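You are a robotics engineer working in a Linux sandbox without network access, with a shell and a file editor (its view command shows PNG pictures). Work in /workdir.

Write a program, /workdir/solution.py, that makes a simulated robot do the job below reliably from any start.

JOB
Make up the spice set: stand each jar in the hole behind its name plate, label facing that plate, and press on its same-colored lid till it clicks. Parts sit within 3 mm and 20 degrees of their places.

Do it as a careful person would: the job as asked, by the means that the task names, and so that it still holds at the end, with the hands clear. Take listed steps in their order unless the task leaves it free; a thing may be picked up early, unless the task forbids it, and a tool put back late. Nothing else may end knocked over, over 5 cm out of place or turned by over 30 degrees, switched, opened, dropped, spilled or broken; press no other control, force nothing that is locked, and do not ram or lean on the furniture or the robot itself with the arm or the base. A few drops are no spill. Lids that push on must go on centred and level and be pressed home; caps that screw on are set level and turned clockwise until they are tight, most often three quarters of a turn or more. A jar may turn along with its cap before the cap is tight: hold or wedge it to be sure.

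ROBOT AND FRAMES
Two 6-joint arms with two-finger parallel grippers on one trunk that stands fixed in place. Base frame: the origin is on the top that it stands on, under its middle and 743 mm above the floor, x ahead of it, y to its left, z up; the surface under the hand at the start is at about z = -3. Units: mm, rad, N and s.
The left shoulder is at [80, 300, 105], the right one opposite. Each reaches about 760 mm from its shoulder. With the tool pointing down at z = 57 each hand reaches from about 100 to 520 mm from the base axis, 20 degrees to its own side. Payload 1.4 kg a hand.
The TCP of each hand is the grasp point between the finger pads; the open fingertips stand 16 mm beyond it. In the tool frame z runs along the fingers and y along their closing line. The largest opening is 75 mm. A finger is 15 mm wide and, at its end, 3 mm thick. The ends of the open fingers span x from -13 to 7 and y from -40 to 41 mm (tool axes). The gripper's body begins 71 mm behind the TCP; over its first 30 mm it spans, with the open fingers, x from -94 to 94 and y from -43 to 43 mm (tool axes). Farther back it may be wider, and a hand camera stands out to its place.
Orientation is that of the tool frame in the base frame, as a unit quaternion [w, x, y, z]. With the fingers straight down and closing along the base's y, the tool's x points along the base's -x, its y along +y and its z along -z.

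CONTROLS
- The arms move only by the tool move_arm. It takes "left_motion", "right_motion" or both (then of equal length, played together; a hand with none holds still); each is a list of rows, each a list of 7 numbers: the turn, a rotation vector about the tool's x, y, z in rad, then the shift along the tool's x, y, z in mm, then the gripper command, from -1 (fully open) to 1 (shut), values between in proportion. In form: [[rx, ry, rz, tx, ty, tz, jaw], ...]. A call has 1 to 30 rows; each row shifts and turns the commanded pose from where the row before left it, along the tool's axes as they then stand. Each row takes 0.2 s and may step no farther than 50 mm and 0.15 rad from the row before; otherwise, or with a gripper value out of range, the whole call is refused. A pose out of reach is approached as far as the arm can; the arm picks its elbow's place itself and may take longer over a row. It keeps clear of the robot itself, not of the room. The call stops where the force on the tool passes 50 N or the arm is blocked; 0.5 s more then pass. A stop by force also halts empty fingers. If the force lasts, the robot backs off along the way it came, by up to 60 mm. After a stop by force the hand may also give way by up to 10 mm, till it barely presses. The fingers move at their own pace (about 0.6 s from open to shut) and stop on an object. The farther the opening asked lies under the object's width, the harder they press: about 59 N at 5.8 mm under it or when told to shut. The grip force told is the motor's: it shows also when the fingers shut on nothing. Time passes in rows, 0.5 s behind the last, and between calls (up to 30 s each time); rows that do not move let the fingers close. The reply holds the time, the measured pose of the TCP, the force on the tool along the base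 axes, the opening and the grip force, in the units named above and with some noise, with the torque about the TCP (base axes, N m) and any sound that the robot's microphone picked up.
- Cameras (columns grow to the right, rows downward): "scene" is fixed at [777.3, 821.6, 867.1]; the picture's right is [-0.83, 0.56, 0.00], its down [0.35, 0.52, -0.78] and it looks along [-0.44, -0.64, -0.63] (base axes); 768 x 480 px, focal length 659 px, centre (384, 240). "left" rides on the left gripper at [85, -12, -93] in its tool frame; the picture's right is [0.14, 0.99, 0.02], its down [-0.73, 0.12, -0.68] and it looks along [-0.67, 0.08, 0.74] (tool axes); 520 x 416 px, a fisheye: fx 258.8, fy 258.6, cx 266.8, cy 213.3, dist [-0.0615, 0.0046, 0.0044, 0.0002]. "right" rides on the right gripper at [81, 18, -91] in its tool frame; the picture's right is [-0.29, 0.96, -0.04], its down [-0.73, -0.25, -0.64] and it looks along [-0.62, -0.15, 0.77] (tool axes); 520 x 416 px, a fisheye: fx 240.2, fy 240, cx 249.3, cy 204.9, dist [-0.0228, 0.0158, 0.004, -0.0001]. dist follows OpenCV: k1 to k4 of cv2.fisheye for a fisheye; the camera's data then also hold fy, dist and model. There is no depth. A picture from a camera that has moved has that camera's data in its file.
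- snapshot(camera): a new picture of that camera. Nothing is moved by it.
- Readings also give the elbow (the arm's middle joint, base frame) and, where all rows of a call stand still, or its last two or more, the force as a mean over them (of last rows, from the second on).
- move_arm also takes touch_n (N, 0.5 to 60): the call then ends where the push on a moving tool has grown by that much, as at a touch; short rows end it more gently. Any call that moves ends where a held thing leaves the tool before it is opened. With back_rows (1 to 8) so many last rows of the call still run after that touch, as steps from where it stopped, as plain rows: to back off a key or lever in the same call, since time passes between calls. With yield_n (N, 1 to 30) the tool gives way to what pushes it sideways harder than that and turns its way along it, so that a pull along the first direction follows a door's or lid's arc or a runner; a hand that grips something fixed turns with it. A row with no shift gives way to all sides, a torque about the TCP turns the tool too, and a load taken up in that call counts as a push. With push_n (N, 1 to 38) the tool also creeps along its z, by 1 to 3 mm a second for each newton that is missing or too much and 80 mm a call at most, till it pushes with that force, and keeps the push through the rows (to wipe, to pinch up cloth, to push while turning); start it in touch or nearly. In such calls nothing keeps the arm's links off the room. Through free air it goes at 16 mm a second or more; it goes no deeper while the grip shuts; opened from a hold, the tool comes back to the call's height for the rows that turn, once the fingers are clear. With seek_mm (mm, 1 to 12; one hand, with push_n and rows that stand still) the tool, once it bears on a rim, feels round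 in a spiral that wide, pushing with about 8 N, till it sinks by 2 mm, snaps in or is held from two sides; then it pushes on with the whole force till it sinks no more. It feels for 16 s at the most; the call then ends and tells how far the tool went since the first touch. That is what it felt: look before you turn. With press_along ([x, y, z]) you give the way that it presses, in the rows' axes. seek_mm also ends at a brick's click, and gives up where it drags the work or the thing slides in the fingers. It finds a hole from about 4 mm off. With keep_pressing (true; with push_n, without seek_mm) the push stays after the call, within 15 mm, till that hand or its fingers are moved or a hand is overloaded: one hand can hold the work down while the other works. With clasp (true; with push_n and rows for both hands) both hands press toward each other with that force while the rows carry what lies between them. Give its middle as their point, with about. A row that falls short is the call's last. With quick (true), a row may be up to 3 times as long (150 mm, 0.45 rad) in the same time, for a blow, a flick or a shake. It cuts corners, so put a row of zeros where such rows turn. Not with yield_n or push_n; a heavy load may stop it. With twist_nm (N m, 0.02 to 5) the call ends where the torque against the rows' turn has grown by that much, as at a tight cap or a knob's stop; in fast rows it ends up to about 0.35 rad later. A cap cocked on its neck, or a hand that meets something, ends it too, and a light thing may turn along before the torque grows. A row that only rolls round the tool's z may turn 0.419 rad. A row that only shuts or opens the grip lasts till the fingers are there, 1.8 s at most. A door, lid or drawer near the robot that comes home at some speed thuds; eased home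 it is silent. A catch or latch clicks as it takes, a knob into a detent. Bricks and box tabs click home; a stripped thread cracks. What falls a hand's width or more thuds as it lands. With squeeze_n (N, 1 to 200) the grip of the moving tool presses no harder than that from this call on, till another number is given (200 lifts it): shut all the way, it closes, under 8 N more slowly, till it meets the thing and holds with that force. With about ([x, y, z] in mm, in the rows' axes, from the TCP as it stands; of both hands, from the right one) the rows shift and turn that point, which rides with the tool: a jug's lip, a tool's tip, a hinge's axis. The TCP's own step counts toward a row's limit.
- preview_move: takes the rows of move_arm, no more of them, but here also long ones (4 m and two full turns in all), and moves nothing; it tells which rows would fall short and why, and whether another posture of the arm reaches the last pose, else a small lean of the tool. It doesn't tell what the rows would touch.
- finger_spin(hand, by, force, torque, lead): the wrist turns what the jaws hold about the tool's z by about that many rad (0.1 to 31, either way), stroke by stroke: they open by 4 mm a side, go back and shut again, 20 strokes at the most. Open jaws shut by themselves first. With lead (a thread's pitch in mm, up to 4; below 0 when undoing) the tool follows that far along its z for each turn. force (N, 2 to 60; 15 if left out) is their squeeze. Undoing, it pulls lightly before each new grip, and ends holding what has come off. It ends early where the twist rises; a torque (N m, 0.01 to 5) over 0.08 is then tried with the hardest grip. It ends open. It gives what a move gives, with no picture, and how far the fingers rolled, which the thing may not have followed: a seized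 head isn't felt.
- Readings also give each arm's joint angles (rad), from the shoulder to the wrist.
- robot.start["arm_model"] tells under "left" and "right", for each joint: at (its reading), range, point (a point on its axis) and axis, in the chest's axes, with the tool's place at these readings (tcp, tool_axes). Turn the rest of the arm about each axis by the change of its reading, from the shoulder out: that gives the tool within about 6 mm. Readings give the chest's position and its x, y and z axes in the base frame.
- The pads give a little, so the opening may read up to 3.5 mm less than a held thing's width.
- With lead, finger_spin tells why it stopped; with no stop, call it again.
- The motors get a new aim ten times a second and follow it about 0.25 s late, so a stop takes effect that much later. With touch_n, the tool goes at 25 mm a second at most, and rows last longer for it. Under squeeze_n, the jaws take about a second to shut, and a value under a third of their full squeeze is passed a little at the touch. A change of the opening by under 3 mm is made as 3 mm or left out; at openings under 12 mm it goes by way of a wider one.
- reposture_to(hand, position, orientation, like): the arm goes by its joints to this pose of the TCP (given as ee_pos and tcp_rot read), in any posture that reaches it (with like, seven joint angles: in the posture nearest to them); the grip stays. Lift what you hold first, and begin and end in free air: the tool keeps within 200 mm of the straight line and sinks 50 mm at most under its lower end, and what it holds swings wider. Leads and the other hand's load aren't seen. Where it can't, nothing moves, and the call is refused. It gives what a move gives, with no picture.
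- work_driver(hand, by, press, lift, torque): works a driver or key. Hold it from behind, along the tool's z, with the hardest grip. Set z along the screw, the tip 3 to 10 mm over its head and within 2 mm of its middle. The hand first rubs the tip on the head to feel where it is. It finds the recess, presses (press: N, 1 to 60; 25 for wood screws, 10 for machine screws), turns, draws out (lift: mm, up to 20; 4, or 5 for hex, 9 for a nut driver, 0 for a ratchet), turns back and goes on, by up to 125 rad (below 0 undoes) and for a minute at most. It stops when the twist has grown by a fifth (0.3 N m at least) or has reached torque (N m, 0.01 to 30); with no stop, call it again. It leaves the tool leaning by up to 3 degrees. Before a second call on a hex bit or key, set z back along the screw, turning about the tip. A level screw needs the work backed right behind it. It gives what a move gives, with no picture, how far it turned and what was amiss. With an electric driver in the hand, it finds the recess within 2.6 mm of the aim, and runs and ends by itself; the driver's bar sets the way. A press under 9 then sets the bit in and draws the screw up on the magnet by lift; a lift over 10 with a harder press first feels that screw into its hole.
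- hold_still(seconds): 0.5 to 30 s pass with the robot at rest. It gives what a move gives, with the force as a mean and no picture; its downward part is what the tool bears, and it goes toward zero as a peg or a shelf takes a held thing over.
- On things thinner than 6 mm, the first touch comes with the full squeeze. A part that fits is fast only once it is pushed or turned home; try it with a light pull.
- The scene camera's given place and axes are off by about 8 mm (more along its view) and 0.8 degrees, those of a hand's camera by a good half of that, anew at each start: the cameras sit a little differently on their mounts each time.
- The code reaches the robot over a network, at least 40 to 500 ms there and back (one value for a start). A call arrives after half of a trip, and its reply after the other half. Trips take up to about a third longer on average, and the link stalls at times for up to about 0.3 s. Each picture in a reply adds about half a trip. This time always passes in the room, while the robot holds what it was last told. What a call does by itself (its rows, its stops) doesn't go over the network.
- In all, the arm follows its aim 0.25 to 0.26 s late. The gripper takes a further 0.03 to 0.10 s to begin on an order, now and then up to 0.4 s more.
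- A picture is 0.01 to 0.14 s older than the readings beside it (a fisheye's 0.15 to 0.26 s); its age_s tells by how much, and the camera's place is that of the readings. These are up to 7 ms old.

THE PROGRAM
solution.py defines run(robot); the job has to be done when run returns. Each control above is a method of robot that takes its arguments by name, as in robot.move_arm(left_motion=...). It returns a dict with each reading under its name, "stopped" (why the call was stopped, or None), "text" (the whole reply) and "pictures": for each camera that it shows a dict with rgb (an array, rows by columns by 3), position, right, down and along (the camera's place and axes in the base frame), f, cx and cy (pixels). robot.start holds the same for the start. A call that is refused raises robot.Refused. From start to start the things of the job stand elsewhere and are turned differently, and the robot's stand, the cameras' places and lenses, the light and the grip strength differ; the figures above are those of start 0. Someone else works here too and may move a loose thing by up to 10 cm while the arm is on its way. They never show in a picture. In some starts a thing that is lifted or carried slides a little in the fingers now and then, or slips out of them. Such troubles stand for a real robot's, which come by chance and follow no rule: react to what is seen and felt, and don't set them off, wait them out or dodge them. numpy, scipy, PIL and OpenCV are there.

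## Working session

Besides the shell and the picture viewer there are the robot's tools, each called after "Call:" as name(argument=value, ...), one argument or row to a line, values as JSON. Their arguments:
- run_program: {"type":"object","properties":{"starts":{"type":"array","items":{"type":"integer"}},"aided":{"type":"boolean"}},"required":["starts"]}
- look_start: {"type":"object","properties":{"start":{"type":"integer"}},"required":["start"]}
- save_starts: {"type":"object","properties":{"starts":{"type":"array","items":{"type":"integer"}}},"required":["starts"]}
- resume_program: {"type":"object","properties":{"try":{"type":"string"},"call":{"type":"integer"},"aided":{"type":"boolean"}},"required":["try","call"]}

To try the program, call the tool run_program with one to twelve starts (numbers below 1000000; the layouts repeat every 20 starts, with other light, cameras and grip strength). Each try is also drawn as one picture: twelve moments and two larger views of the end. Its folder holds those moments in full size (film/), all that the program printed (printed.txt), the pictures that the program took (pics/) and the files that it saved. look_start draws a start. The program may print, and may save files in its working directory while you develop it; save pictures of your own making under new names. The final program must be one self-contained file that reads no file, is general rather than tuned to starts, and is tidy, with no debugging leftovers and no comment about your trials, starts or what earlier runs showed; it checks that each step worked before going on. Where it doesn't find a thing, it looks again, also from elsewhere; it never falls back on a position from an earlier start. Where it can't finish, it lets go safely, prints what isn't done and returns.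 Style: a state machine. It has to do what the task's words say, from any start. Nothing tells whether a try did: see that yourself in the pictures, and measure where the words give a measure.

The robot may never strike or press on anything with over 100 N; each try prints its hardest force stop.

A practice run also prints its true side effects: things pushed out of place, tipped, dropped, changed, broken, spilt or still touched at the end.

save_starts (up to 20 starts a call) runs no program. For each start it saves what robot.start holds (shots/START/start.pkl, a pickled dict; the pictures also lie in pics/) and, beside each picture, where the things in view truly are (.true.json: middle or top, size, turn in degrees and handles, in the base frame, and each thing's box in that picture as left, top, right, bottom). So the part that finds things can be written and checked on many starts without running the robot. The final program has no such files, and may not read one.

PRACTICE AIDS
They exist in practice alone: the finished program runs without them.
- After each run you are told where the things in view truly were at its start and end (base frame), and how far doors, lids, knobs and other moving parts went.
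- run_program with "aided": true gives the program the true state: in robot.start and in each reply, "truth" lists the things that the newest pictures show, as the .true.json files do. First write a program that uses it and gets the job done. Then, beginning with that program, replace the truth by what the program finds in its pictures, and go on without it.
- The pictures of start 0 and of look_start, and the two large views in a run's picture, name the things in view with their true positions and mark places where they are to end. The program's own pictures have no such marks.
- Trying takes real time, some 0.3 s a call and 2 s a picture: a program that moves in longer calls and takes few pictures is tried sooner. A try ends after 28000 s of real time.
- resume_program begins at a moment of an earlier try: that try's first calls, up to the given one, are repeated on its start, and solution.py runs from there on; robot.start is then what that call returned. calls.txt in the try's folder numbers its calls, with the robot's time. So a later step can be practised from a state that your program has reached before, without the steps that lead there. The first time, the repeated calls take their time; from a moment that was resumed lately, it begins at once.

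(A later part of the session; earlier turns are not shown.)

```bash
cd /workdir && cat src/01_geometry.py src/02_arm.py src/03_parts.py src/09_controls.py
```

```text
"""Make up the spice set: stand each jar behind its name plate and press on its lid.

Lengths are in mm and angles in rad. Poses are 4 x 4 matrices. The world frame has the base's
axes, with z = 0 on the table top.
"""
import re
from collections import Counter
from dataclasses import dataclass
from enum import Enum, auto

import cv2
import numpy as np
from scipy import ndimage
from scipy.optimize import linear_sum_assignment
from scipy.spatial.transform import Rotation

# --------------------------------------------------------------------------------------------
# Geometry
# --------------------------------------------------------------------------------------------

DEG = np.pi / 180
AHEAD, LEFT, UP = np.eye(3)


def rotation(vector):
    vector = np.array(vector, float)
    return Rotation.from_rotvec(vector.reshape(-1, 3)).as_matrix().reshape(vector.shape + (3,))


def about(axis, angle):
    return rotation(np.multiply.outer(angle, axis))


def pose(position=(0, 0, 0), axes=np.eye(3)):
    position = np.asarray(position, float)
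    result = np.zeros(np.broadcast_shapes(position.shape[:-1], axes.shape[:-2]) + (4, 4))
    result[..., :3, :3], result[..., :3, 3], result[..., 3, 3] = axes, position, 1
    return result


def origin(frame):
    return frame[..., :3, 3]


def inverse(frame):
    return np.linalg.inv(frame)


def shifted(frame, shift):
    return pose(origin(frame) + shift, frame[..., :3, :3])


def turn(frame, vectors):
    return vectors @ np.swapaxes(frame[..., :3, :3], -1, -2)


def apply(frame, points):
    return turn(frame, points) + origin(frame)[..., None, :]


def step(motion):
    """The pose made of a shift and a rotation vector."""
    return pose(motion[..., :3], rotation(motion[..., 3:6]))


def difference(first, second):
    """The shift and rotation vector, in the first pose's axes, that lead to the second."""
    change = inverse(first) @ second
    vector = Rotation.from_matrix(change[..., :3, :3].reshape(-1, 3, 3)).as_rotvec()
    return np.concatenate([origin(change), vector.reshape(origin(change).shape)], -1)


def adjoint(frame):
    """Carries a small motion from a frame's own axes into its parent's."""
    axes = frame[:3, :3]
    return np.block([[axes, np.cross(origin(frame), axes.T).T], [np.zeros((3, 3)), axes]])


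def length(vectors):
    return np.sqrt(np.einsum("...i,...i", vectors, vectors))


def unit(vectors):
    return vectors / np.maximum(length(vectors), 1e-12)[..., None]


def dot(first, second):
    return np.einsum("...i,...i", first, second)


def level(azimuth):
    """The level unit vector with this azimuth."""
    return np.stack([np.cos(azimuth), np.sin(azimuth), np.zeros_like(azimuth)], -1)


def azimuth_of(vector):
    return np.arctan2(vector[..., 1], vector[..., 0])


def lean_of(frame):
    return np.arccos(np.clip(frame[..., 2, 2], -1, 1))


def leaning(azimuth, lean):
    """Axes whose z leans toward this azimuth."""
    return about(UP, azimuth) @ about(LEFT, lean)


def upright(frame):
    """The pose that stands on the table under a frame and is turned like it."""
    return pose(origin(frame) * [1, 1, 0], about(UP, azimuth_of(frame[:3, 0] + np.cross(frame[:3, 1], UP))))


def spun_like(frame, other):
    """The frame turned about its own z till it is most like the other."""
    return frame @ pose(axes=upright(inverse(frame) @ other)[:3, :3])


def wrapped(angle):
    return (angle + np.pi) % (2 * np.pi) - np.pi


def ramp(value, zero, one):
    return np.clip((value - zero) / (one - zero), 0, 1)


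def grid(*ranges):
    return np.stack(np.meshgrid(*ranges, indexing="ij"), -1).astype(float)


def box_distance(points, half):
    """Distance to a box round the origin, negative inside."""
    beyond = abs(points) - half
    return length(np.maximum(beyond, 0)) + np.minimum(beyond.max(-1), 0)


def rod_distance(points, radius, low, high):
    """Distance to a cylinder round the z axis, negative inside."""
    side = length(points[..., :2]) - radius
    ends = np.maximum(low - points[..., 2], points[..., 2] - high)
    return np.hypot(np.maximum(side, 0), np.maximum(ends, 0)) + np.minimum(np.maximum(side, ends), 0)


# --------------------------------------------------------------------------------------------
# The arms' build. Joints: base yaw, shoulder, elbow, wrist pitch, wrist yaw, roll.
# --------------------------------------------------------------------------------------------

SIDES = {"left": 1, "right": -1}
SHOULDER_OFFSET, UPPER_ARM, FOREARM, WRIST_LINK = 20.0, 264.05, 252.25, 74.0
TOOL_LENGTH, TOOL_OFFSET, ELBOW_CRANK = 166.3, 44.0, 0.24
JOINT_LOW = np.array([-2.0, -0.9, 0.40, -1.535, -1.535, -2.059])
JOINT_HIGH = np.array([2.0, 2.0, 2.75, 1.535, 1.535, 2.059])
FULL_OPENING, FINGERTIP = 75.0, 16.0
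FINGER_FRONT = 6.0
PINCH = np.array([-1.0, 0.0, 10.0])
JOINT_STIFFNESS = np.array([80, 80, 80, 10, 10, 10]) * 1000.0
# Sections through a finger: tool z, tool x of its back edge, thickness.
FINGER_SECTIONS = np.array([[16, -7, 3.3], [-10, -30, 8.1], [-48, -64, 24.2], [-66, -95, 25]])


def arm_root(side):
    return np.array([60.0, 300.0 * side, 105.0])


def tool_axes(azimuth, tilt):
    """Fingers down, camera behind them as seen along the azimuth, tips swung ahead by tilt."""
    return about(UP, azimuth) @ about(LEFT, -np.asarray(tilt)) @ np.diag([-1.0, 1.0, -1.0])


def forward(side, joints):
    """The tool pose, the places of the joints from shoulder to wrist yaw, and that last axis."""
    base, shoulder, elbow, pitch, yaw, roll = (joints[..., k, None] for k in range(6))
    out, across = level(base[..., 0]), level(base[..., 0] + np.pi / 2)
    upper = np.pi / 2 - shoulder
    places = [arm_root(side) + SHOULDER_OFFSET * out]
    for link, rise in ((UPPER_ARM, upper), (FOREARM, upper - elbow + ELBOW_CRANK),
                       (WRIST_LINK, upper - elbow - pitch)):
        along = np.cos(rise) * out + np.sin(rise) * UP
        places.append(places[-1] + link * along)
    yaw_axis = np.cross(along, across)
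    z = np.cos(yaw) * along + np.sin(yaw) * across
    x = -np.cos(roll) * yaw_axis - np.sin(roll) * np.cross(z, yaw_axis)
    tool = pose(places[-1] + TOOL_LENGTH * z + TOOL_OFFSET * x, np.stack([x, np.cross(z, x), z], -1))
    return tool, places, yaw_axis


def joints_for(side, tool):
    """Joint angles of a tool pose; beyond the arm's length the elbow comes out overstretched."""
    x, y, z = (tool[..., :3, k] for k in range(3))
    wrist = origin(tool) - TOOL_OFFSET * x - TOOL_LENGTH * z - arm_root(side)
    base = azimuth_of(wrist)
    out, across = level(base), level(base + np.pi / 2)
    rise = np.arctan2(dot(z, out), -z[..., 2]) - np.pi / 2
    reach = dot(wrist, out) - SHOULDER_OFFSET - WRIST_LINK * np.cos(rise)
    height = wrist[..., 2] - WRIST_LINK * np.sin(rise)
    cosine = (reach ** 2 + height ** 2 - UPPER_ARM ** 2 - FOREARM ** 2) / (2 * UPPER_ARM * FOREARM)
    bend = np.arccos(np.clip(cosine, -1, 1))
    upper = np.arctan2(height, reach) + np.arctan2(FOREARM * np.sin(bend),
                                                   UPPER_ARM + FOREARM * np.cos(bend))
    unrolled = np.sin(rise)[..., None] * out - np.cos(rise)[..., None] * UP
    return np.stack([base, np.pi / 2 - upper, bend + ELBOW_CRANK - np.maximum(cosine - 1, 0),
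                     upper - bend - ELBOW_CRANK - rise, np.arcsin(np.clip(dot(z, across), -1, 1)),
                     np.arctan2(-dot(y, unrolled), dot(x, unrolled))], -1)


def joint_room(side, tool):
    """How far the tightest joint is from its limit; negative where the pose is out of reach."""
    joints = joints_for(side, tool)
    return np.minimum(joints - JOINT_LOW, JOINT_HIGH - joints).min(-1)


# The errors of an arm's readings: joint offsets, sag of three joints under gravity, shift and
# turn of its foot, and shift of the tool.
ARM_ERROR_MEAN = np.r_[np.zeros(6), np.array([0.42, 1.7, 3.6]) * DEG, np.zeros(9)]
ARM_ERROR_SIGMA = np.r_[np.array([0.6, 0.6, 0.6, 3, 3, 3, 0.15, 0.6, 1.2]) * DEG,
                        np.full(3, 1.0), np.full(3, 0.6 * DEG), np.full(3, 0.7)]
JOINT_PLAY = np.array([0.14, 0.04, 0.04, 0.05, 0.08, 0.07]) * DEG


def sagged(side, joints, errors):
    tool, (shoulder, _, pitch, yaw), yaw_axis = forward(side, joints)
    weight = origin(tool) - TOOL_OFFSET * tool[..., :3, 0] - 120 * tool[..., :3, 2]
    across = level(joints[..., 0] + np.pi / 2)
    result = joints + errors[..., :6]
    for k, (joint, place, axis) in enumerate(((1, shoulder, across), (3, pitch, across),
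                                              (4, yaw, yaw_axis))):
        result[..., joint] += errors[..., 6 + k] * dot(np.cross(weight - place, -UP), axis) / 300
    return pose(axes=rotation(errors[..., 12:15])) @ forward(side, result)[0]


def true_tool(side, joints, home, errors):
    """Where the tool is at these joint readings; its place reads true in the home posture."""
    drift = origin(sagged(side, home, errors)) - origin(forward(side, home)[0])
    return shifted(sagged(side, joints, errors), errors[..., 9:12] - drift) @ pose(errors[..., 15:18])


def finger_corners(section, opening, sign):
    z, back, thickness = section
    return [[x, sign * (opening / 2 + y), z] for x in (FINGER_FRONT, back) for y in (0, thickness)]


def hand_balls(opening, lens):
    """Balls (x, y, z, radius in the tool frame) that fill the fingers, the hand and its camera."""
    balls = []
    for z in (14.5, 9, 3, -4, -12, -22, -34, -47, -60):
        back, thickness = (np.interp(-z, -FINGER_SECTIONS[:, 0], FINGER_SECTIONS[:, k]) for k in (1, 2))
        radius = thickness / 2
        for x in np.linspace(FINGER_FRONT - radius, back + 1.3 * radius, 4):
            balls += [[x, sign * (opening / 2 + radius), z, radius] for sign in (-1, 1)]
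    balls += [[x, y, z, 16] for x, z in ((-83, -74), (-44, -80), (-10, -80)) for y in (-28, 0, 28)]
    balls += [[-TOOL_OFFSET, 0, z, 32] for z in (-110, -145)]
    balls += [[*(lens + [7, 0, -7]), 17], [55, lens[1], -104, 8], [25, lens[1] / 2, -106, 8]]
    return np.array(balls)


UPPER_ARM_BALLS = 8


def arm_balls(side, tool):
    """Centres and radii of balls that fill the arm from the wrist to its foot."""
    _, (shoulder, elbow, pitch, yaw), yaw_axis = forward(side, joints_for(side, tool))
    crank = elbow + 55 * unit(elbow - (shoulder + pitch) / 2)
    centres = [start + share * (end - start) for start, end in ((pitch, crank), (elbow, shoulder))
               for share in np.linspace(0, 1, 6)]
    return (np.stack([yaw + 42 * yaw_axis, *centres, shoulder - 60 * UP], -2),
            np.array([45, 42, 36, 36, 38, 42, 44, 50, 44, 40, 40, 42, 50, 48.0]))


def stand_distance(points):
    """Distance to the arms' foot plates and to the mast between them."""
    return np.minimum.reduce([box_distance(abs(points) - [58, 300, 0], [44, 108, 6]),
                              rod_distance(points, 55, 0, 64), rod_distance(points, 16, 0, 900)])


# --------------------------------------------------------------------------------------------
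# The parts, at their nominal size. The set's true size is measured.
# --------------------------------------------------------------------------------------------

RADIUS = 22.0
JAR_HEIGHT, BAND_LOW, BAND_HIGH = 62.0, 26.6, 50.0
LID_HEIGHT, PLUG_HEIGHT, BRIM_TOP, KNOB_RADIUS = 30.0, 6.0, 11.0, 8.0
LID_SEAT = JAR_HEIGHT - PLUG_HEIGHT
RACK_HALF = np.array([114.0, 88.0])
RACK_HEIGHT, HOLE_FLOOR, HOLE_RADIUS = 32.0, 14.0, 24.3
HOLES = np.array([[x, y, HOLE_FLOOR] for y in (55.0, -33.0) for x in (-76.0, 0.0, 76.0)])
PLATES = HOLES + [0, -40, RACK_HEIGHT - HOLE_FLOOR]
PLATE_HALF = np.array([32.3, 9.9])


def edge_rows(points, tangents, outwards):
    """Rows of an outline: a point, the edge's direction, the way from the paint to beyond it."""
    return np.stack(np.broadcast_arrays(points, tangents, outwards), 1).astype(float)


class Ring:
    """A circle round a part's axis, as seen from an eye in the part's frame."""

    def __init__(self, radius, height, eye, count=40):
        self.out = level((np.arange(count) + 0.5) * 2 * np.pi / count)
        self.points = radius * self.out + height * UP
        self.sight = unit(eye - self.points)
        self.from_side, self.from_above = dot(self.sight, self.out), self.sight[:, 2]

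    def edge(self, out, up, shown):
        return edge_rows(self.points, np.cross(UP, self.out), out * self.out + up * UP)[shown]

    def silhouette(self, up, slope=0.0):
        """Where the corner between the wall and the top (up = 1) or bottom (-1) is the outline."""
        end = up * self.from_above + slope * self.from_side
        return (end * self.from_side < 0) & (np.minimum(abs(end), abs(self.from_side)) > 0.03)


def flanks(radius, heights, eye):
    """The two straight sides of a cylinder's outline."""
    if length(eye[:2]) < 2 * RADIUS:
        return []
    outs = level(azimuth_of(eye) + np.array([-1, 1]) * np.arccos(radius / length(eye[:2])))
    return [edge_rows(radius * out + np.outer(heights, UP), UP, out) for out in outs]


def clear_of(edges, eye, radius, low, high, behind=45):
    """Those edges that have no part of this cylinder before them or this far behind them."""
    rays = edges[:, :1] + unit(eye - edges[:, :1]) * np.arange(-behind, 45, 2)[:, None]
    return edges[rod_distance(rays, radius, low, high).min(1) > 1.5]


def revolve(rows, offset=0.0):
    """Points and normals round the axis from rows of radius, height and the normal's rise in degrees."""
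    out = level(np.arange(16) * np.pi / 8)
    normals = [np.cos(rise * DEG) * out + np.sin(rise * DEG) * UP for _, _, rise in rows]
    points = [r * out + z * UP + offset * normal for (r, z, _), normal in zip(rows, normals)]
    return np.concatenate(points), np.concatenate(normals)


class Jar:
    noun, height, extent = "jar", JAR_HEIGHT, 40.0
    grip_width, grip_height, waist = 2 * RADIUS, 31.0, 34.0
    seat_depth = RACK_HEIGHT - HOLE_FLOOR
    safe_lean, lying_lean = 14 * DEG, 90 * DEG
    painted = revolve([(22, 8, 0), (22, 20, 0), (22, 56, 0), (20, 62, 90)])
    unpainted = revolve([(22, 30.5, 0), (22, 46, 0)])
    halo = revolve([(22, 62, rise) for rise in (0, 25, 50, 75)] + [(22, 18, 0), (22, 45, 0)]
                   + [(21, 1, -rise) for rise in (0, 25, 50, 75)], 6)
    skin = revolve([(22, z, 0) for z in (0, 20, 41, 62)])[0]

    @staticmethod
    def distance(points):
        return rod_distance(points, RADIUS, 0, JAR_HEIGHT)

    @staticmethod
    def outline(eye):
        rim, mouth, foot = Ring(21.8, 61.7, eye), Ring(18.2, 62.4, eye), Ring(RADIUS, 4.4, eye)
        edges = [rim.edge(1, 1, rim.silhouette(1)),
                 mouth.edge(-1, 0, (mouth.from_side > 0.05) & (mouth.from_above > 0.15)),
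                 foot.edge(0, -1, foot.from_side > 0.2)]
        for height, up in ((BAND_LOW, 1), (BAND_HIGH, -1)):
            band = Ring(RADIUS, height, eye)
            edges.append(band.edge(0, up, band.from_side > 0.2))
        return np.concatenate(edges + flanks(21.5, [7, 12, 17, 22, 54, 58], eye))


class Lid:
    noun, height, extent = "lid", LID_HEIGHT, 27.0
    grip_width, grip_height, waist = 2 * KNOB_RADIUS, 18.0, 9.0
    seat_depth = PLUG_HEIGHT
    safe_lean, lying_lean = 45 * DEG, 126 * DEG
    painted = revolve([(12, 15, 68), (18, 12.5, 68), (4, 30, 90), (8, 24, 0), (20, 6, -90)])
    unpainted = revolve([(10, 0, -90)])
    halo = revolve([(22, 11, 0), (22, 11, 25), (22, 11, 50), (8, 30, 55), (8, 30, 80)]
                   + [(22, 6, -rise) for rise in (20, 45, 70)], 5)
    skin = revolve([(17, 0, 0), (22, 6, 0), (22, 11, 0), (8, 30, 0)])[0]

    @staticmethod
    def distance(points):
        return np.minimum(rod_distance(points, RADIUS, 3, BRIM_TOP + 2),
                          rod_distance(points, KNOB_RADIUS + 1, 0, LID_HEIGHT))

    @staticmethod
    def outline(eye):
        lower, upper, top = Ring(21.6, 6.3, eye), Ring(21.6, BRIM_TOP, eye), Ring(7.6, 28.8, eye, 14)
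        brim = np.r_[lower.edge(1, -1, lower.silhouette(-1)), upper.edge(1, 0.4, upper.silhouette(1, 0.4))]
        knob = np.concatenate([top.edge(1, 1, top.silhouette(1))] + flanks(7.7, [19, 22, 25], eye))
        return np.r_[clear_of(clear_of(brim, eye, KNOB_RADIUS, BRIM_TOP, LID_HEIGHT), eye, 15, 0, PLUG_HEIGHT - 2, 0),
                     clear_of(knob, eye, RADIUS, PLUG_HEIGHT, BRIM_TOP + 1)]


class ClosedJar(Jar):
    height, extent = LID_SEAT + LID_HEIGHT, 50.0
    painted = Lid.painted[0][:64] + LID_SEAT * UP, Lid.painted[1][:64]
    halo = revolve([(22, 18, 0), (22, 45, 0), (22, 67, 0), (22, 67, 25), (22, 67, 50), (8, 86, 60)], 6)
    skin = np.r_[Jar.skin, Lid.skin + LID_SEAT * UP]

    @staticmethod
    def distance(points):
        return np.minimum(Jar.distance(points), Lid.distance(points - LID_SEAT * UP))

    @staticmethod
    def outline(eye):
        jar, lid = Jar.outline(eye), Lid.outline(eye - LID_SEAT * UP)
        lid[:, 0, 2] += LID_SEAT
        return np.r_[jar[jar[:, 0, 2] < JAR_HEIGHT - 2], lid[lid[:, 0, 2] > JAR_HEIGHT + 2]]


class Rack:
    noun, height, extent = "rack", RACK_HEIGHT, 146.0

    @staticmethod
    def distance(points):
        return box_distance(points, [*RACK_HALF, RACK_HEIGHT])

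    @staticmethod
    def outline(eye):
        edges = []
        for plate, hole in zip(PLATES, HOLES * [1, 1, 0]):
            for sign in (-1, 1):
                long_side = plate + np.outer(np.linspace(-27, 27, 7), AHEAD) + sign * PLATE_HALF[1] * LEFT
                short_side = plate + np.outer([-6, 0, 6], LEFT) + sign * PLATE_HALF[0] * AHEAD
                edges += [edge_rows(long_side, AHEAD, sign * LEFT), edge_rows(short_side, LEFT, sign * AHEAD)]
            rim = Ring(HOLE_RADIUS, RACK_HEIGHT, eye - hole, 20)
            edges.append(rim.edge(-1, 0, rim.from_side < -0.3))
            edges[-1][:, 0] += hole
        return np.concatenate(edges)


class Fingers:
    """The fully open fingers in the tool frame, as the hand's own camera sees them."""

    @staticmethod
    def outline(_eye):
        corners = np.array([[5.94, 3.25, 16], [5.75, 8.11, -10.35], [5.37, 24.19, -48],
                            [5.94, 0.18, 16], [-6.6, 0.18, 16], [-48.6, 2.59, -30]])
        edges = []
        for sign in (-1, 1):
            placed = (corners + FULL_OPENING / 2 * LEFT) * [1, sign, 1]
            for start, end, count, out in ((0, 1, 10, 1), (1, 2, 12, 1), (3, 4, 4, -1), (4, 5, 14, -1)):
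                run = placed[end] - placed[start]
                points = placed[start] + np.outer((np.arange(count) + 0.7) / (count + 0.4), run)
                edges.append(edge_rows(points, unit(run), out * sign * LEFT))
        return np.concatenate(edges)


# --------------------------------------------------------------------------------------------
# Working the arms and cameras
# --------------------------------------------------------------------------------------------

MOST_ROWS = 30
ROW_SHIFT, ROW_TURN, GENTLE_SHIFT = 32.0, 0.14, 5.0


class Interrupted(Exception):
    """A move did not run its course."""


class Controls:
    def __init__(self, robot, world):
        self.robot, self.world = robot, world
        self.clicked = False

    def look(self, camera):
        return self.world.observe(camera, self.robot.snapshot(camera=camera)["pictures"][camera])

    def command(self, arm, aims, pace=ROW_SHIFT, pressing=False):
        """Leads the commanded pose through these poses, which are given as the arm reads them."""
        poses = [arm.command]
        for aim in aims:
            change = difference(poses[-1], aim)
            count = int(np.ceil(max(length(change[:3]) / pace, length(change[3:]) / ROW_TURN)))
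            poses += list(poses[-1] @ step(np.linspace(0, change, count + 1)))[1:]
        poses = np.array(poses + [poses[-1]] * 2)
        for first in range(0, len(poses) - 1, MOST_ROWS):
            part = poses[first:first + MOST_ROWS + 1]
            rows = [[*row[3:], *row[:3], arm.jaw] for row in difference(part[:-1], part[1:]).tolist()]
            reply = self.robot.move_arm(**{f"{arm.name}_motion": rows})
            for each in self.world.arms.values():
                each.read(reply)
            self.clicked |= bool(re.search(r"heard:.*(snap|click)", reply["text"]))
            lag = difference(arm.reading, part[-1])
            short = not pressing and (length(lag[:3]) > 25 or length(lag[3:]) > 0.1)
            ended_early = reply["stopped"] or short and "out of reach" in reply["text"]
            arm.command = arm.reading if ended_early else part[-1]
            if reply["stopped"] or short:
                raise Interrupted(reply["stopped"] or "the arm fell short")

    def relax(self, arm):
        """Takes off any push by commanding the pose that the arm has."""
        self.command(arm, [arm.reading], pressing=True)

    def follow(self, arm, tools, pace=ROW_SHIFT):
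        """Moves the tool through these world poses, in free air."""
        arm.command = arm.command @ step(0.5 * difference(arm.command, arm.reading))
        self.command(arm, arm.reading_for(np.array(tools)), pace)

    def advance(self, arm, tool, pace=GENTLE_SHIFT, gain=1.0):
        """Moves the command by what separates the tool from this world pose."""
        self.command(arm, [arm.command @ step(gain * difference(arm.reading, arm.reading_for(tool)))], pace)

    def align(self, arm, tool, point=PINCH):
        """Works off the joints' friction till this point of the tool is where it should be."""
        for _ in range(5):
            miss = (apply(arm.tool, point) - apply(tool, point))[0]
            if length(miss[:2]) < 0.9 and abs(miss[2]) < 1.5 and length(difference(arm.tool, tool)[3:]) < 1.2 * DEG:
                return
            self.advance(arm, tool, 2 * GENTLE_SHIFT, 0.85)

    def set_opening(self, arm, opening):
        jaw = float(1 - 2 * opening / FULL_OPENING)
        if abs(jaw - arm.jaw) > 0.02:
            arm.jaw = jaw
            self.command(arm, [])
        if 0 < opening < arm.opening - 5:
            raise Interrupted("something is between the fingers")

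    def stir(self, arm, radius):
        """Leads the command once round a level circle."""
        circle = [shifted(arm.command, radius * out) for out in level(np.arange(9) * np.pi / 4)]
        self.command(arm, [*circle, arm.command], 2.5)

    def press(self, arm, forces):
        """Presses straight down, harder and harder till a click is heard, then takes the push off."""
        rest, joints = arm.command, joints_for(arm.side, arm.command)
        heights = forward(arm.side, joints + np.vstack([np.zeros(6), 1e-4 * np.eye(6)]))[0][:, 2, 3]
        give = (heights[0] - heights[1:]) / 1e-4 / JOINT_STIFFNESS
        aims = [rest]
        for force in forces:
            if self.clicked:
                break
            aims.append(forward(arm.side, np.clip(joints + force * give, JOINT_LOW, JOINT_HIGH))[0])
            self.command(arm, aims[-1:], GENTLE_SHIFT, pressing=True)
        self.command(arm, aims[::-1], 3 * GENTLE_SHIFT, pressing=True)
```

```bash
cd /workdir && cat src/08_planner.py; cat dev/tr.sh; dev/tr.sh 017_start42 "fell short" 12 2>&1 | cut -c1-220 | head -50; grep -n "fell short" runs/017_start42/out.txt
```

```text
# --------------------------------------------------------------------------------------------
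# Planning: grips, places to set things down, viewpoints and routes
# --------------------------------------------------------------------------------------------

TILTS = np.array([-18, -10, 0, 10, 17, 24, 30, 35, 40]) * DEG
YAWS = np.arange(0, 360, 10) * DEG
TURNS = pose(axes=about(UP, YAWS))
TURNED = (np.arange(len(YAWS))[:, None] + np.arange(len(YAWS))) % len(YAWS)
HOVER = 38.0
FINGER_ROOM, TIGHT_ROOM = 18.0, 8.0
SLIDE_ROOM = 12.0
MOVE_COST = 5.0
ROUTE_PACE = np.array([14, 14, 10, 9, 9, 9])


class Hold:
    """A way to pinch a part across its axis, with the tool's poses in its frame by tilt and yaw."""

    def __init__(self, width, room, tilts, heights):
        self.width, self.opening = width, width + room
        self.grasps = pose(np.reshape(heights, (-1, 1, 1)) * UP, tool_axes(YAWS, tilts[:, None])) @ pose(-PINCH)


def holds(shape, scale):
    """The ways to hold a part, best first: from its top, the same in a tight spot, from any side."""
    heights = shape.grip_height * scale + 6 * np.cos(TILTS) + 7 * abs(np.sin(TILTS))
    return [Hold(shape.grip_width * scale, FINGER_ROOM, TILTS, heights),
            Hold(shape.grip_width * scale, TIGHT_ROOM, TILTS, heights + 0.1 * shape.height),
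            Hold(2 * RADIUS * scale, FINGER_ROOM, YAWS, shape.waist * scale)]


def station(arm, x, y, z, azimuth, tilt):
    """A tool pose on the arm's own side; the angles are in degrees."""
    return pose(np.stack([x, y * arm.side, z], -1), tool_axes(azimuth * arm.side * DEG, tilt * DEG))


def novelty(tools, earlier):
    """For each earlier tool pose, from 0 to 1: how unlike it these poses are."""
    changes = [difference(tool, tools) for tool in earlier]
    return np.array([ramp(length(change[:, :3]) + 150 * length(change[:, 3:]), 0, 120) for change in changes])


def carry_costs(taking, leaving):
    """The costs of one carry by arm, tilt, change of yaw and yaw of the grasp."""
    return taking[..., None, :] + leaving[..., TURNED] + MOVE_COST


def cheapest_carries(taking, leaving):
    """The least cost of one carry for each change of yaw."""
    usable = np.isfinite(taking.min(-1) + leaving.min(-1))
    return carry_costs(taking[usable], leaving[usable]).min((0, 2), initial=np.inf)


@dataclass
class Move:
    """One carry: an arm takes a thing with a grasp and sets it down at a place."""
    thing: Thing
    arm: Arm
    hold: Hold
    grasp: np.ndarray
    place: np.ndarray
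    final: bool
    cost: float


class Planner:
    def __init__(self, world):
        self.world = world
        self.arms = list(world.arms.values())
        self.viewpoints, self.failures = [], []
        self.least_stranger_gap = -np.inf

    def other(self, arm):
        return self.arms[arm is self.arms[0]]

    def parking(self, arm):
        return station(arm, 260, 320, 160, 5, 12)

    def gaps(self, arm, tools, opening, ignored=None):
        """The gaps from the hand and forearm to what is known, to other things, and to its own upper arm."""
        world, other = self.world, self.other(arm)
        centres, radii = arm.balls(tools, opening)
        upper = zip(centres.swapaxes(0, 1)[-5:], radii[-5:])
        centres, radii = centres[:, :-UPPER_ARM_BALLS], radii[:-UPPER_ARM_BALLS]
        known = np.minimum(world.clearance(centres, ignored), stand_distance(centres))
        for centre, radius in zip(*other.balls(self.parking(other), FULL_OPENING)):
            if radius > 15:
                known = np.minimum(known, length(centres - centre) - radius - 20)
        own = np.min([length(centres - centre[:, None]) - radius for centre, radius in upper], 0)
        return np.min(np.array([known, world.terrain.distance(centres), own]) - radii, -1)

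    def shun(self, arm, tool):
        """Avoids this pose from now on and, if it is close to other things, all that are as close."""
        self.failures.append(tool)
        stranger_gap = self.gaps(arm, tool[None], arm.opening)[1, 0]
        if stranger_gap < 0:
            self.least_stranger_gap = max(self.least_stranger_gap, min(stranger_gap + 20, 0))

    def pose_costs(self, arm, tools, opening, ignored=None, rise=HOVER):
        """How awkward these tool poses are; infinite where out of reach or touching something."""
        costs = np.full(tools.shape[:-2], np.inf)
        within = (tools[..., 2, 2] < -0.55) & (abs(tools[..., 2, 1]) < 0.3)
        room = np.min([joint_room(arm.side, arm.reading_for(shifted(tools[within], up * UP))) for up in (0, rise)], 0)
        within[within] = room > 0.06
        tools, room = tools[within], room[room > 0.06]
        gap, stranger_gap, own_gap = np.min([self.gaps(arm, shifted(tools, up * UP), opening, ignored)
                                             for up in {0, rise, 2.5 * rise}], 0)
        clear = (gap > 2.5) & (own_gap > 0) & (stranger_gap > self.least_stranger_gap)
        costs[within] = (np.where(clear, 5 * ramp(gap, 15, 2.5) ** 2, np.inf)
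                         + 14 * ramp(stranger_gap, 35, -15) ** 2 + 9 * ramp(own_gap, 28, 0) ** 2
                         + 3 * ramp(room, 0.25, 0.06) ** 2 + 12 * (1 - novelty(tools, self.failures)).sum(0))
        return costs

    def grasp_costs(self, thing, hold, place):
        """The costs of holding a thing at a place, by arm, tilt and yaw of the grasp."""
        tools = place @ hold.grasps
        tilts = np.arctan2(-tools[..., 2, 0], -tools[..., 2, 2])
        slant = ((tilts - 8 * DEG) / (26 * DEG)) ** 2 + (tools[..., 2, 1] / 0.15) ** 2
        return np.array([self.pose_costs(arm, tools, hold.opening, thing) + slant for arm in self.arms])

    def free_spots(self, thing, near, count=10):
        """Bare places on the table, well apart, where a thing can be set down for a new grip."""
        spots = grid(np.arange(170, 500, 15), np.arange(-330, 331, 15), [0]).reshape(-1, 3)
        gaps = np.minimum(self.world.distance(spots + 8 * UP, thing), self.world.terrain.distance(spots))
        merits = np.where(gaps > RADIUS + 18, np.minimum(gaps, 70) - 0.1 * length(spots - near * [1, 1, 0]), -np.inf)
        chosen = []
        while len(chosen) < count and np.isfinite(merits.max()):
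            chosen.append(spots[merits.argmax()])
            merits[length(spots - chosen[-1]) < 75] = -np.inf
        return [pose(spot) for spot in chosen]

    def best_move(self, thing, places, ends, final=None):
        """The first carry of the cheapest way to an end; ends holds a cost for each place and yaw."""
        for hold in holds(thing.shape, self.world.scale):
            taking = self.grasp_costs(thing, hold, self.world.place_of(thing))
            if np.isfinite(taking).any():
                break
        tables = [self.grasp_costs(thing, hold, place) for place in places]
        hops = np.array([[cheapest_carries(first, second) for second in tables] for first in tables])
        hops[[place is final for place in places]] = np.inf
        for _ in range(2):
            ends = np.minimum(ends, (hops[:, :, None] + np.array(ends)[None][:, :, TURNED]).min((1, 3)))
        spot = np.argmin([(cheapest_carries(taking, table) + end).min() for table, end in zip(tables, ends)])
        totals = carry_costs(taking, tables[spot]) + ends[spot][:, None]
        arm, tilt, turned, yaw = np.unravel_index(totals.argmin(), totals.shape)
        return Move(thing, self.arms[arm], hold, hold.grasps[tilt, yaw],
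                    places[spot] @ TURNS[turned], places[spot] is final, totals.min())

    def move_upright(self, thing):
        """A carry toward standing a fallen thing up; from a slight lean it rights itself."""
        shape, spots = thing.shape, self.free_spots(thing, origin(self.world.place_of(thing)), 6)
        places, ends = list(spots), [0.0] * len(spots)
        for lean, end in ((shape.safe_lean, 3.0), (shape.lying_lean, np.inf)):
            for tilted in pose(axes=leaning(YAWS[::3], lean)):
                tilted = shifted(tilted, -apply(tilted, shape.skin * self.world.scale)[:, 2].min() * UP)
                places += [spot @ tilted for spot in spots[::2]]
                ends += [end] * len(spots[::2])
        return self.best_move(thing, places, np.outer(ends, np.ones(len(YAWS))))

    def move_to(self, thing, goal):
        """A carry that brings a thing to its goal, or else nearer to it by way of the table."""
        end = np.where((YAWS == 0) | (thing.shape is Lid), 0, np.inf)
        direct = self.best_move(thing, [goal], [end], goal)
        if direct.cost < 2 * MOVE_COST:
            return direct
        spots = self.free_spots(thing, (origin(goal) + origin(self.world.place_of(thing))) / 2)
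        return self.best_move(thing, [goal, *spots], [end] + [end + np.inf] * len(spots), goal)

    def move_into_sight(self, jar, facing):
        """A carry after which this side of a jar faces the nearer arm."""
        spots = self.free_spots(jar, origin(self.world.place_of(jar)), 6)
        toward = [azimuth_of(arm_root(1 if spot[1, 3] > 0 else -1) - origin(spot)) for spot in spots]
        return self.best_move(jar, spots, [8 * wrapped(YAWS + facing - azimuth) ** 2 for azimuth in toward])

    def easiest_place(self, arm, opening, places):
        """Of these places for what the arm holds, the best with its present grip, if any will do."""
        costs = self.pose_costs(arm, places @ inverse(arm.held.grip), opening, arm.held)
        return places[costs.argmin()] if np.isfinite(costs.min(initial=np.inf)) else None

    def viewpoint(self, points, normals, subject):
        """An arm and a tool pose, unlike earlier ones, from which its camera sees these points well."""
        values = grid(np.arange(200, 520, 60), np.arange(-80, 400, 70), self.safe_height() + np.array([20, 80]),
                      np.arange(-180, 180, 20), [0, 15, 30]).reshape(-1, 5)
        options = []
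        for arm in self.arms:
            tools = station(arm, *values.T)
            tools = tools[joint_room(arm.side, tools) > 0.1]
            sights = origin(tools @ arm.mount)[:, None] - points
            merits = (arm.open_picture.shows(apply(inverse(tools @ arm.mount), points))
                      * np.sqrt(np.maximum(dot(unit(sights), normals) - 0.2, 0) * 250 / length(sights)))
            merits *= novelty(tools, self.viewpoints).prod(0)[..., None]
            best = np.argsort(-merits.mean(1))[:150]
            paths = points[:, None] + unit(sights[best])[:, :, None] * np.arange(10, 130, 12)[:, None]
            merits = (merits[best] * (self.world.distance(paths, subject).min(-1) > 0)).mean(1)
            merits /= 1 + 0.15 * self.pose_costs(arm, tools[best], FULL_OPENING, rise=0) ** 2
            options.append((merits.max(), arm, tools[best[merits.argmax()]]))
        merit, arm, tool = max(options, key=lambda option: option[0])
        self.viewpoints.append(tool)
        return (arm, tool) if merit > 0.05 else None

    def safe_height(self):
        """The height above which a hand and its load pass over the whole set."""
        world = self.world
        tops = [world.place_of(thing)[2, 3] + thing.shape.height * world.scale for thing in world.things if thing.stay]
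        return max([JAR_HEIGHT * world.scale, *tops]) + 16

    def raised(self, arm, tool):
        """This pose at a safe height, leaning outward as far as the arm needs to get there."""
        for _ in range(2):
            centres, radii = arm.balls(tool, arm.opening)
            lowest = (centres[:, 2] - radii)[:-UPPER_ARM_BALLS].min()
            if arm.held:
                load = apply(tool @ arm.held.grip, arm.held.shape.skin * self.world.scale)
                lowest = min(lowest, load[:, 2].min() - SLIDE_ROOM)
            tool = shifted(tool, max(self.safe_height() - lowest, 0) * UP)
            across = level(azimuth_of(origin(tool) - arm_root(arm.side)) - np.pi / 2)
            leaned = pose(origin(tool), about(across, np.arange(0, 40) * DEG) @ tool[:3, :3])
            joints = joints_for(arm.side, arm.reading_for(leaned))
            room = np.minimum(joints - JOINT_LOW, JOINT_HIGH - joints)[:, :5].min(1)
            tool = leaned[np.minimum(room, 0.07).argmax()]
        return tool

    def route(self, arm, goal):
        """Tool poses that lead up, across and down to the goal, rolling where there is room."""
        start, end = (np.clip(joints_for(arm.side, arm.reading_for(self.raised(arm, tool))),
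                              JOINT_LOW + 0.03, JOINT_HIGH - 0.03) for tool in (arm.tool, goal))
        hub = joints_for(arm.side, station(arm, 310, 170, 150, -25, 10))[:5]
        options = []
        for corners in ([start, end], [start, np.r_[hub, start[5]], np.r_[hub, end[5]], end]):
            joints = np.concatenate([np.linspace(first, second, 2 + int(abs((second - first) * ROUTE_PACE).max()))
                                     for first, second in zip(corners, corners[1:])])
            tools = np.array([self.raised(arm, tool) for tool in arm.tool_at(forward(arm.side, joints)[0])])
            _, stranger_gap, own_gap = self.gaps(arm, tools, arm.opening)
            options.append((min(stranger_gap.min(), 25) + 3 * min(own_gap.min(), 5) - 3 * len(corners), tools))
        return [*max(options, key=lambda option: option[0])[1], goal]


#!/bin/sh
# dev/tr.sh RUN PATTERN N [SKIP] : log lines (without move rows) after a match
grep -v "^    #\|^  MISS\|STATE choose\|n=[0-9]* $" runs/$1/out.txt | grep -m1 -A$3 "$2" | tail -n +${4:-1} | cut -c1-190
PRINT carry: the arm fell short
STATE recover #42 t107 
STATE carry #44 t110 
STATE align #45 t114 
  LOOK #46 left n=5 HELD pink jar seen d[0.5 -0.2 0.6][-0.0 0.9 0.0] err[-0.4 -0.3 -1.3] lean 1/0
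STATE lower #48 t118 
STATE release #49 t120 
  PLAN pink jar left from [379 149 -0] lean 0>0 tilt 10>10 az -50 to [455 135 0] az 30 STAGE cost 13.0 cpu 1.5
STATE approach #52 t123 
STATE grip #55 t132 
STATE carry #60 t140 
STATE align #61 t145 
  LOOK #62 left n=3 HELD pink jar seen d[1.7 -0.3 -1.1][0.3 0.0 -0.1] err[-1.4 -1.4 1.5] lean 1/1
54:PRINT carry: the arm fell short
```

```bash
cd /workdir && sed -n 36,62p runs/017_start42/out.txt | cut -c1-260; sed -n 38,46p runs/017_start42/calls.txt | cut -c1-400; cat dev/hooks.py
```

```text
    #30 l 4 rows t81 [193.6 192.5 105.1] F [-1 -0 1] w 74.9 
  LOOK #31 left n=8 
STATE choose #31 t81 
  PLAN pink jar left from [189 193 0] lean 0>0 tilt 40>40 az -120 to [589 -28 15] az -21 final cost 10.3 cpu 1.5
STATE approach #31 t81 
    #32 l 2 rows t84 [193.8 193.0 104.8] F [-0 1 -1] w 65.0 
    #33 l 30 rows t91 [348.0 194.6 155.2] F [0 0 1] w 65.0 
    #34 l 19 rows t96 [191.8 200.8 92.2] F [0 -0 0] w 65.0 
  LOOK #35 left n=5 
    #36 l 3 rows t98 [189.2 200.1 87.2] F [1 1 -1] w 65.0 
STATE grip #36 t98 
    #37 l 6 rows t100 [187.6 200.0 50.4] F [1 0 0] w 65.0 
    #38 l 3 rows t101 [187.3 199.9 47.5] F [-2 -0 1] w 65.0 
    #39 l 3 rows t102 [187.6 200.4 47.4] F [-1 -1 0] w 65.0 
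    #40 l 2 rows t104 [188.0 200.5 47.5] F [-1 0 1] w 46.6 
    #41 l 5 rows t105 [188.2 200.5 73.8] F [-0 1 -2] w 46.6 
STATE carry #41 t105 
    #42 l 28 rows t107 [199.1 205.6 131.8] F [-1 -0 -3] w 46.6  left hand out of reach, approached as far as the arm can: row 3 (row 3: joint 6 at its end (1 is at the shoulder); short by 13.0 mm and 0.07 rad)
PRINT carry: the arm fell short
STATE recover #42 t107 
    #43 l 3 rows t108 [199.3 205.5 131.7] F [-0 -1 -2] w 46.6 
    #44 l 4 rows t110 [199.2 203.3 140.3] F [-0 -0 -2] w 46.6  left hand out of reach, approached as far as the arm can: row 2 (row 2: joint 6 at its end (1 is at the shoulder); short by 9.0 mm and 0.052 rad)
STATE carry #44 t110 
    #45 l 19 rows t114 [380.4 154.4 77.5] F [-1 -0 -1] w 46.6 
STATE align #45 t114 
  LOOK #46 left n=5 HELD pink jar seen d[0.5 -0.2 0.6][-0.0 0.9 0.0] err[-0.4 -0.3 -1.3] lean 1/0
    #47 l 4 rows t117 [379.1 156.4 56.8] F [-0 -1 -1] w 46.6 
38 101.1 s move_arm
39 102.4 s move_arm
40 103.7 s move_arm
41 105.4 s move_arm
42 107.2 s move_arm
43 108.5 s move_arm
44 109.6 s move_arm
45 114.5 s move_arm
46 114.7 s snapshot


# ======== practice-only hooks ========
import pickle as _pickle, time as _time, traceback as _tb, builtins as _bi, os as _os
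_SP=dict(green='basil',red='chili',yellow='curry',blue='sage',black='clove',pink='mace')
def _tn(t): return 'wooden spice rack' if t.shape is Rack else _SP[t.paint]+' jar' if t.shape.noun=='jar' else t.paint+' jar lid'
_G=dict(out=None,rec=None,views=[])
def _log(*a): _bi.print(*a,file=_G['out'],flush=True)
def print(*a): _log('PRINT',*a); 'left the tool' in str(a) or 'slipped' in str(a) or _bi.print(*[str(x)[:70] for x in a])
def _f(v,n=1): return '['+' '.join('%.*f'%(n,x) for x in np.ravel(v))+']'
class _Rec:
    def __init__(s,r): s.r=r; s.Refused=r.Refused; s.start=r.start; s.calls=[]; s.truth={}; s.now={}; s.t=0; s.note('start',{},r.start)
    def note(s,n,k,rep):
        c=dict(rep); c['pictures']={a:{**p,'rgb':cv2.imencode('.png',np.asarray(p['rgb']),[cv2.IMWRITE_PNG_COMPRESSION,1])[1]} for a,p in rep.get('pictures',{}).items()}; s.calls.append((n,k,c))
        s.t=rep.get('time',s.t)
        if rep.get('pictures'): s.now={t['name']:t for t in rep.get('truth') or []}; s.truth.update(s.now)
    def __getattr__(s,n):
        def call(**k):
            rep=getattr(s.r,n)(**k); s.note(n,k,rep)
            if n=='move_arm':
                h='left' if 'left_motion' in k else 'right'
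                _log('    #%d'%(len(s.calls)-1),h[0],len(k[h+'_motion']),'rows t%.0f'%s.t,_f(rep[h+'_ee_pos']),'F',_f(rep[h+'_ft_force'],0),'w',rep[h+'_width'],rep['stopped'] or '',*[l for l in rep['text'].split('\n') if l.startswith('heard') or 'short' in l])
            return rep
        return call
def _state(name):
    f=getattr(Job,name)
    def g(self):
        _G["state"]=name; t=_time.process_time(); _log('STATE',name,'#%d t%.0f'%(len(_G['rec'].calls)-1,_G['rec'].t),self.subject if name in('search','read') else ''); r=f(self); m=self.move
        if r is State.APPROACH: _log('  PLAN',m.thing,m.arm.name,'from',_f(origin(self.world.place_of(m.thing)),0),'lean %.0f>%.0f'%(lean_of(self.world.place_of(m.thing))/DEG,lean_of(m.place)/DEG),'tilt %.0f>%.0f'%tuple(np.arctan2(-T[2,0],-T[2,2])/DEG for T in(self.world.place_of(m.thing)@m.grasp,m.place@m.grasp)),'az %.0f'%(azimuth_of(-(self.world.place_of(m.thing)@m.grasp)[:3,0])/DEG),'to',_f(origin(m.place),0),'az %.0f'%(azimuth_of(-(m.place@m.grasp)[:3,0])/DEG),'final' if m.final else 'STAGE','cost %.1f'%m.cost,'cpu %.1f'%(_time.process_time()-t))
        if name in('align','lower','press') and self.arm.held: _log('  MISS',name,self.arm.held,_f(origin(self.world.place_of(self.arm.held))-origin(self.destination())),'lean %.1f'%(lean_of(self.world.place_of(self.arm.held))/DEG))
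        return r
    setattr(Job,name,g)
for _s in State:
    if _s is not State.DONE: _state(_s.name.lower())
_observe=World.observe
def _obs(w,cam,data):
    R=_G['rec']; old={t:(t.stay,t.grip) for t in w.things}; v=_observe(w,cam,data); o=[]
    for t in w.things:
        tr=R.now.get(_tn(t)); e=None
        if tr and (t.stay or t.holder):
            e=apply(w.place_of(t),(JAR_HEIGHT if t.shape is ClosedJar else t.shape.height)/2*w.scale*UP)[0]+R.truth['wooden spice rack']['foot_top_z'][0]*UP-tr['centre']
        es='' if e is None else 'err'+_f(e)+' lean %.0f/%d'%(lean_of(w.place_of(t))/DEG,tr['tilt'])
        if t.holder:
            d=difference(pose(PINCH),t.grip@inverse(old[t][1])@pose(PINCH)); o.append(f'HELD {t} '+('seen' if t.seen_in is v else 'UNSEEN')+' d'+_f(d[:3])+_f(d[3:]/DEG)+' '+es)
        elif t.stay is not old[t][0]: o.append(f'{"LOST" if not t.stay else "MOVED" if old[t][0] else "FOUND"} {t} '+(_f(origin(w.place_of(t)),0) if t.stay else '')+(es if len(R.calls)>1 else ''))
        elif t.stay and t.seen_in is not v and w.in_plain_view(v,t): o.append(f'MISSED {t} {es}')
        elif e is not None and length(e)>4 and len(R.calls)>30: o.append(f'OFF {t} {es}')
    _log('  LOOK #%d'%(len(R.calls)-1),cam,'n=%d'%len(v.sightings),'; '.join(o))
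    if _G.get('after'): _G['after'](w,v,len(R.calls)-1)
    return v
World.observe=_obs
def run(robot):
    _G['out']=open(_G.get('name','out.txt'),'w'); R=_G['rec']=_Rec(robot); job=_G['job']=Job(R)
    try: job.run()
    except Exception: _log(_tb.format_exc()); raise
    finally:
        _log('END scale %.3f holes'%job.world.scale,[None if j.hole is None else int(j.hole) for j in job.world.jars],'cpu %.0f'%_time.process_time(),'MB',__import__('resource').getrusage(0).ru_maxrss//1024)
        if 'name' not in _G: _pickle.dump(R.calls,open('rec.pkl','wb'))
```

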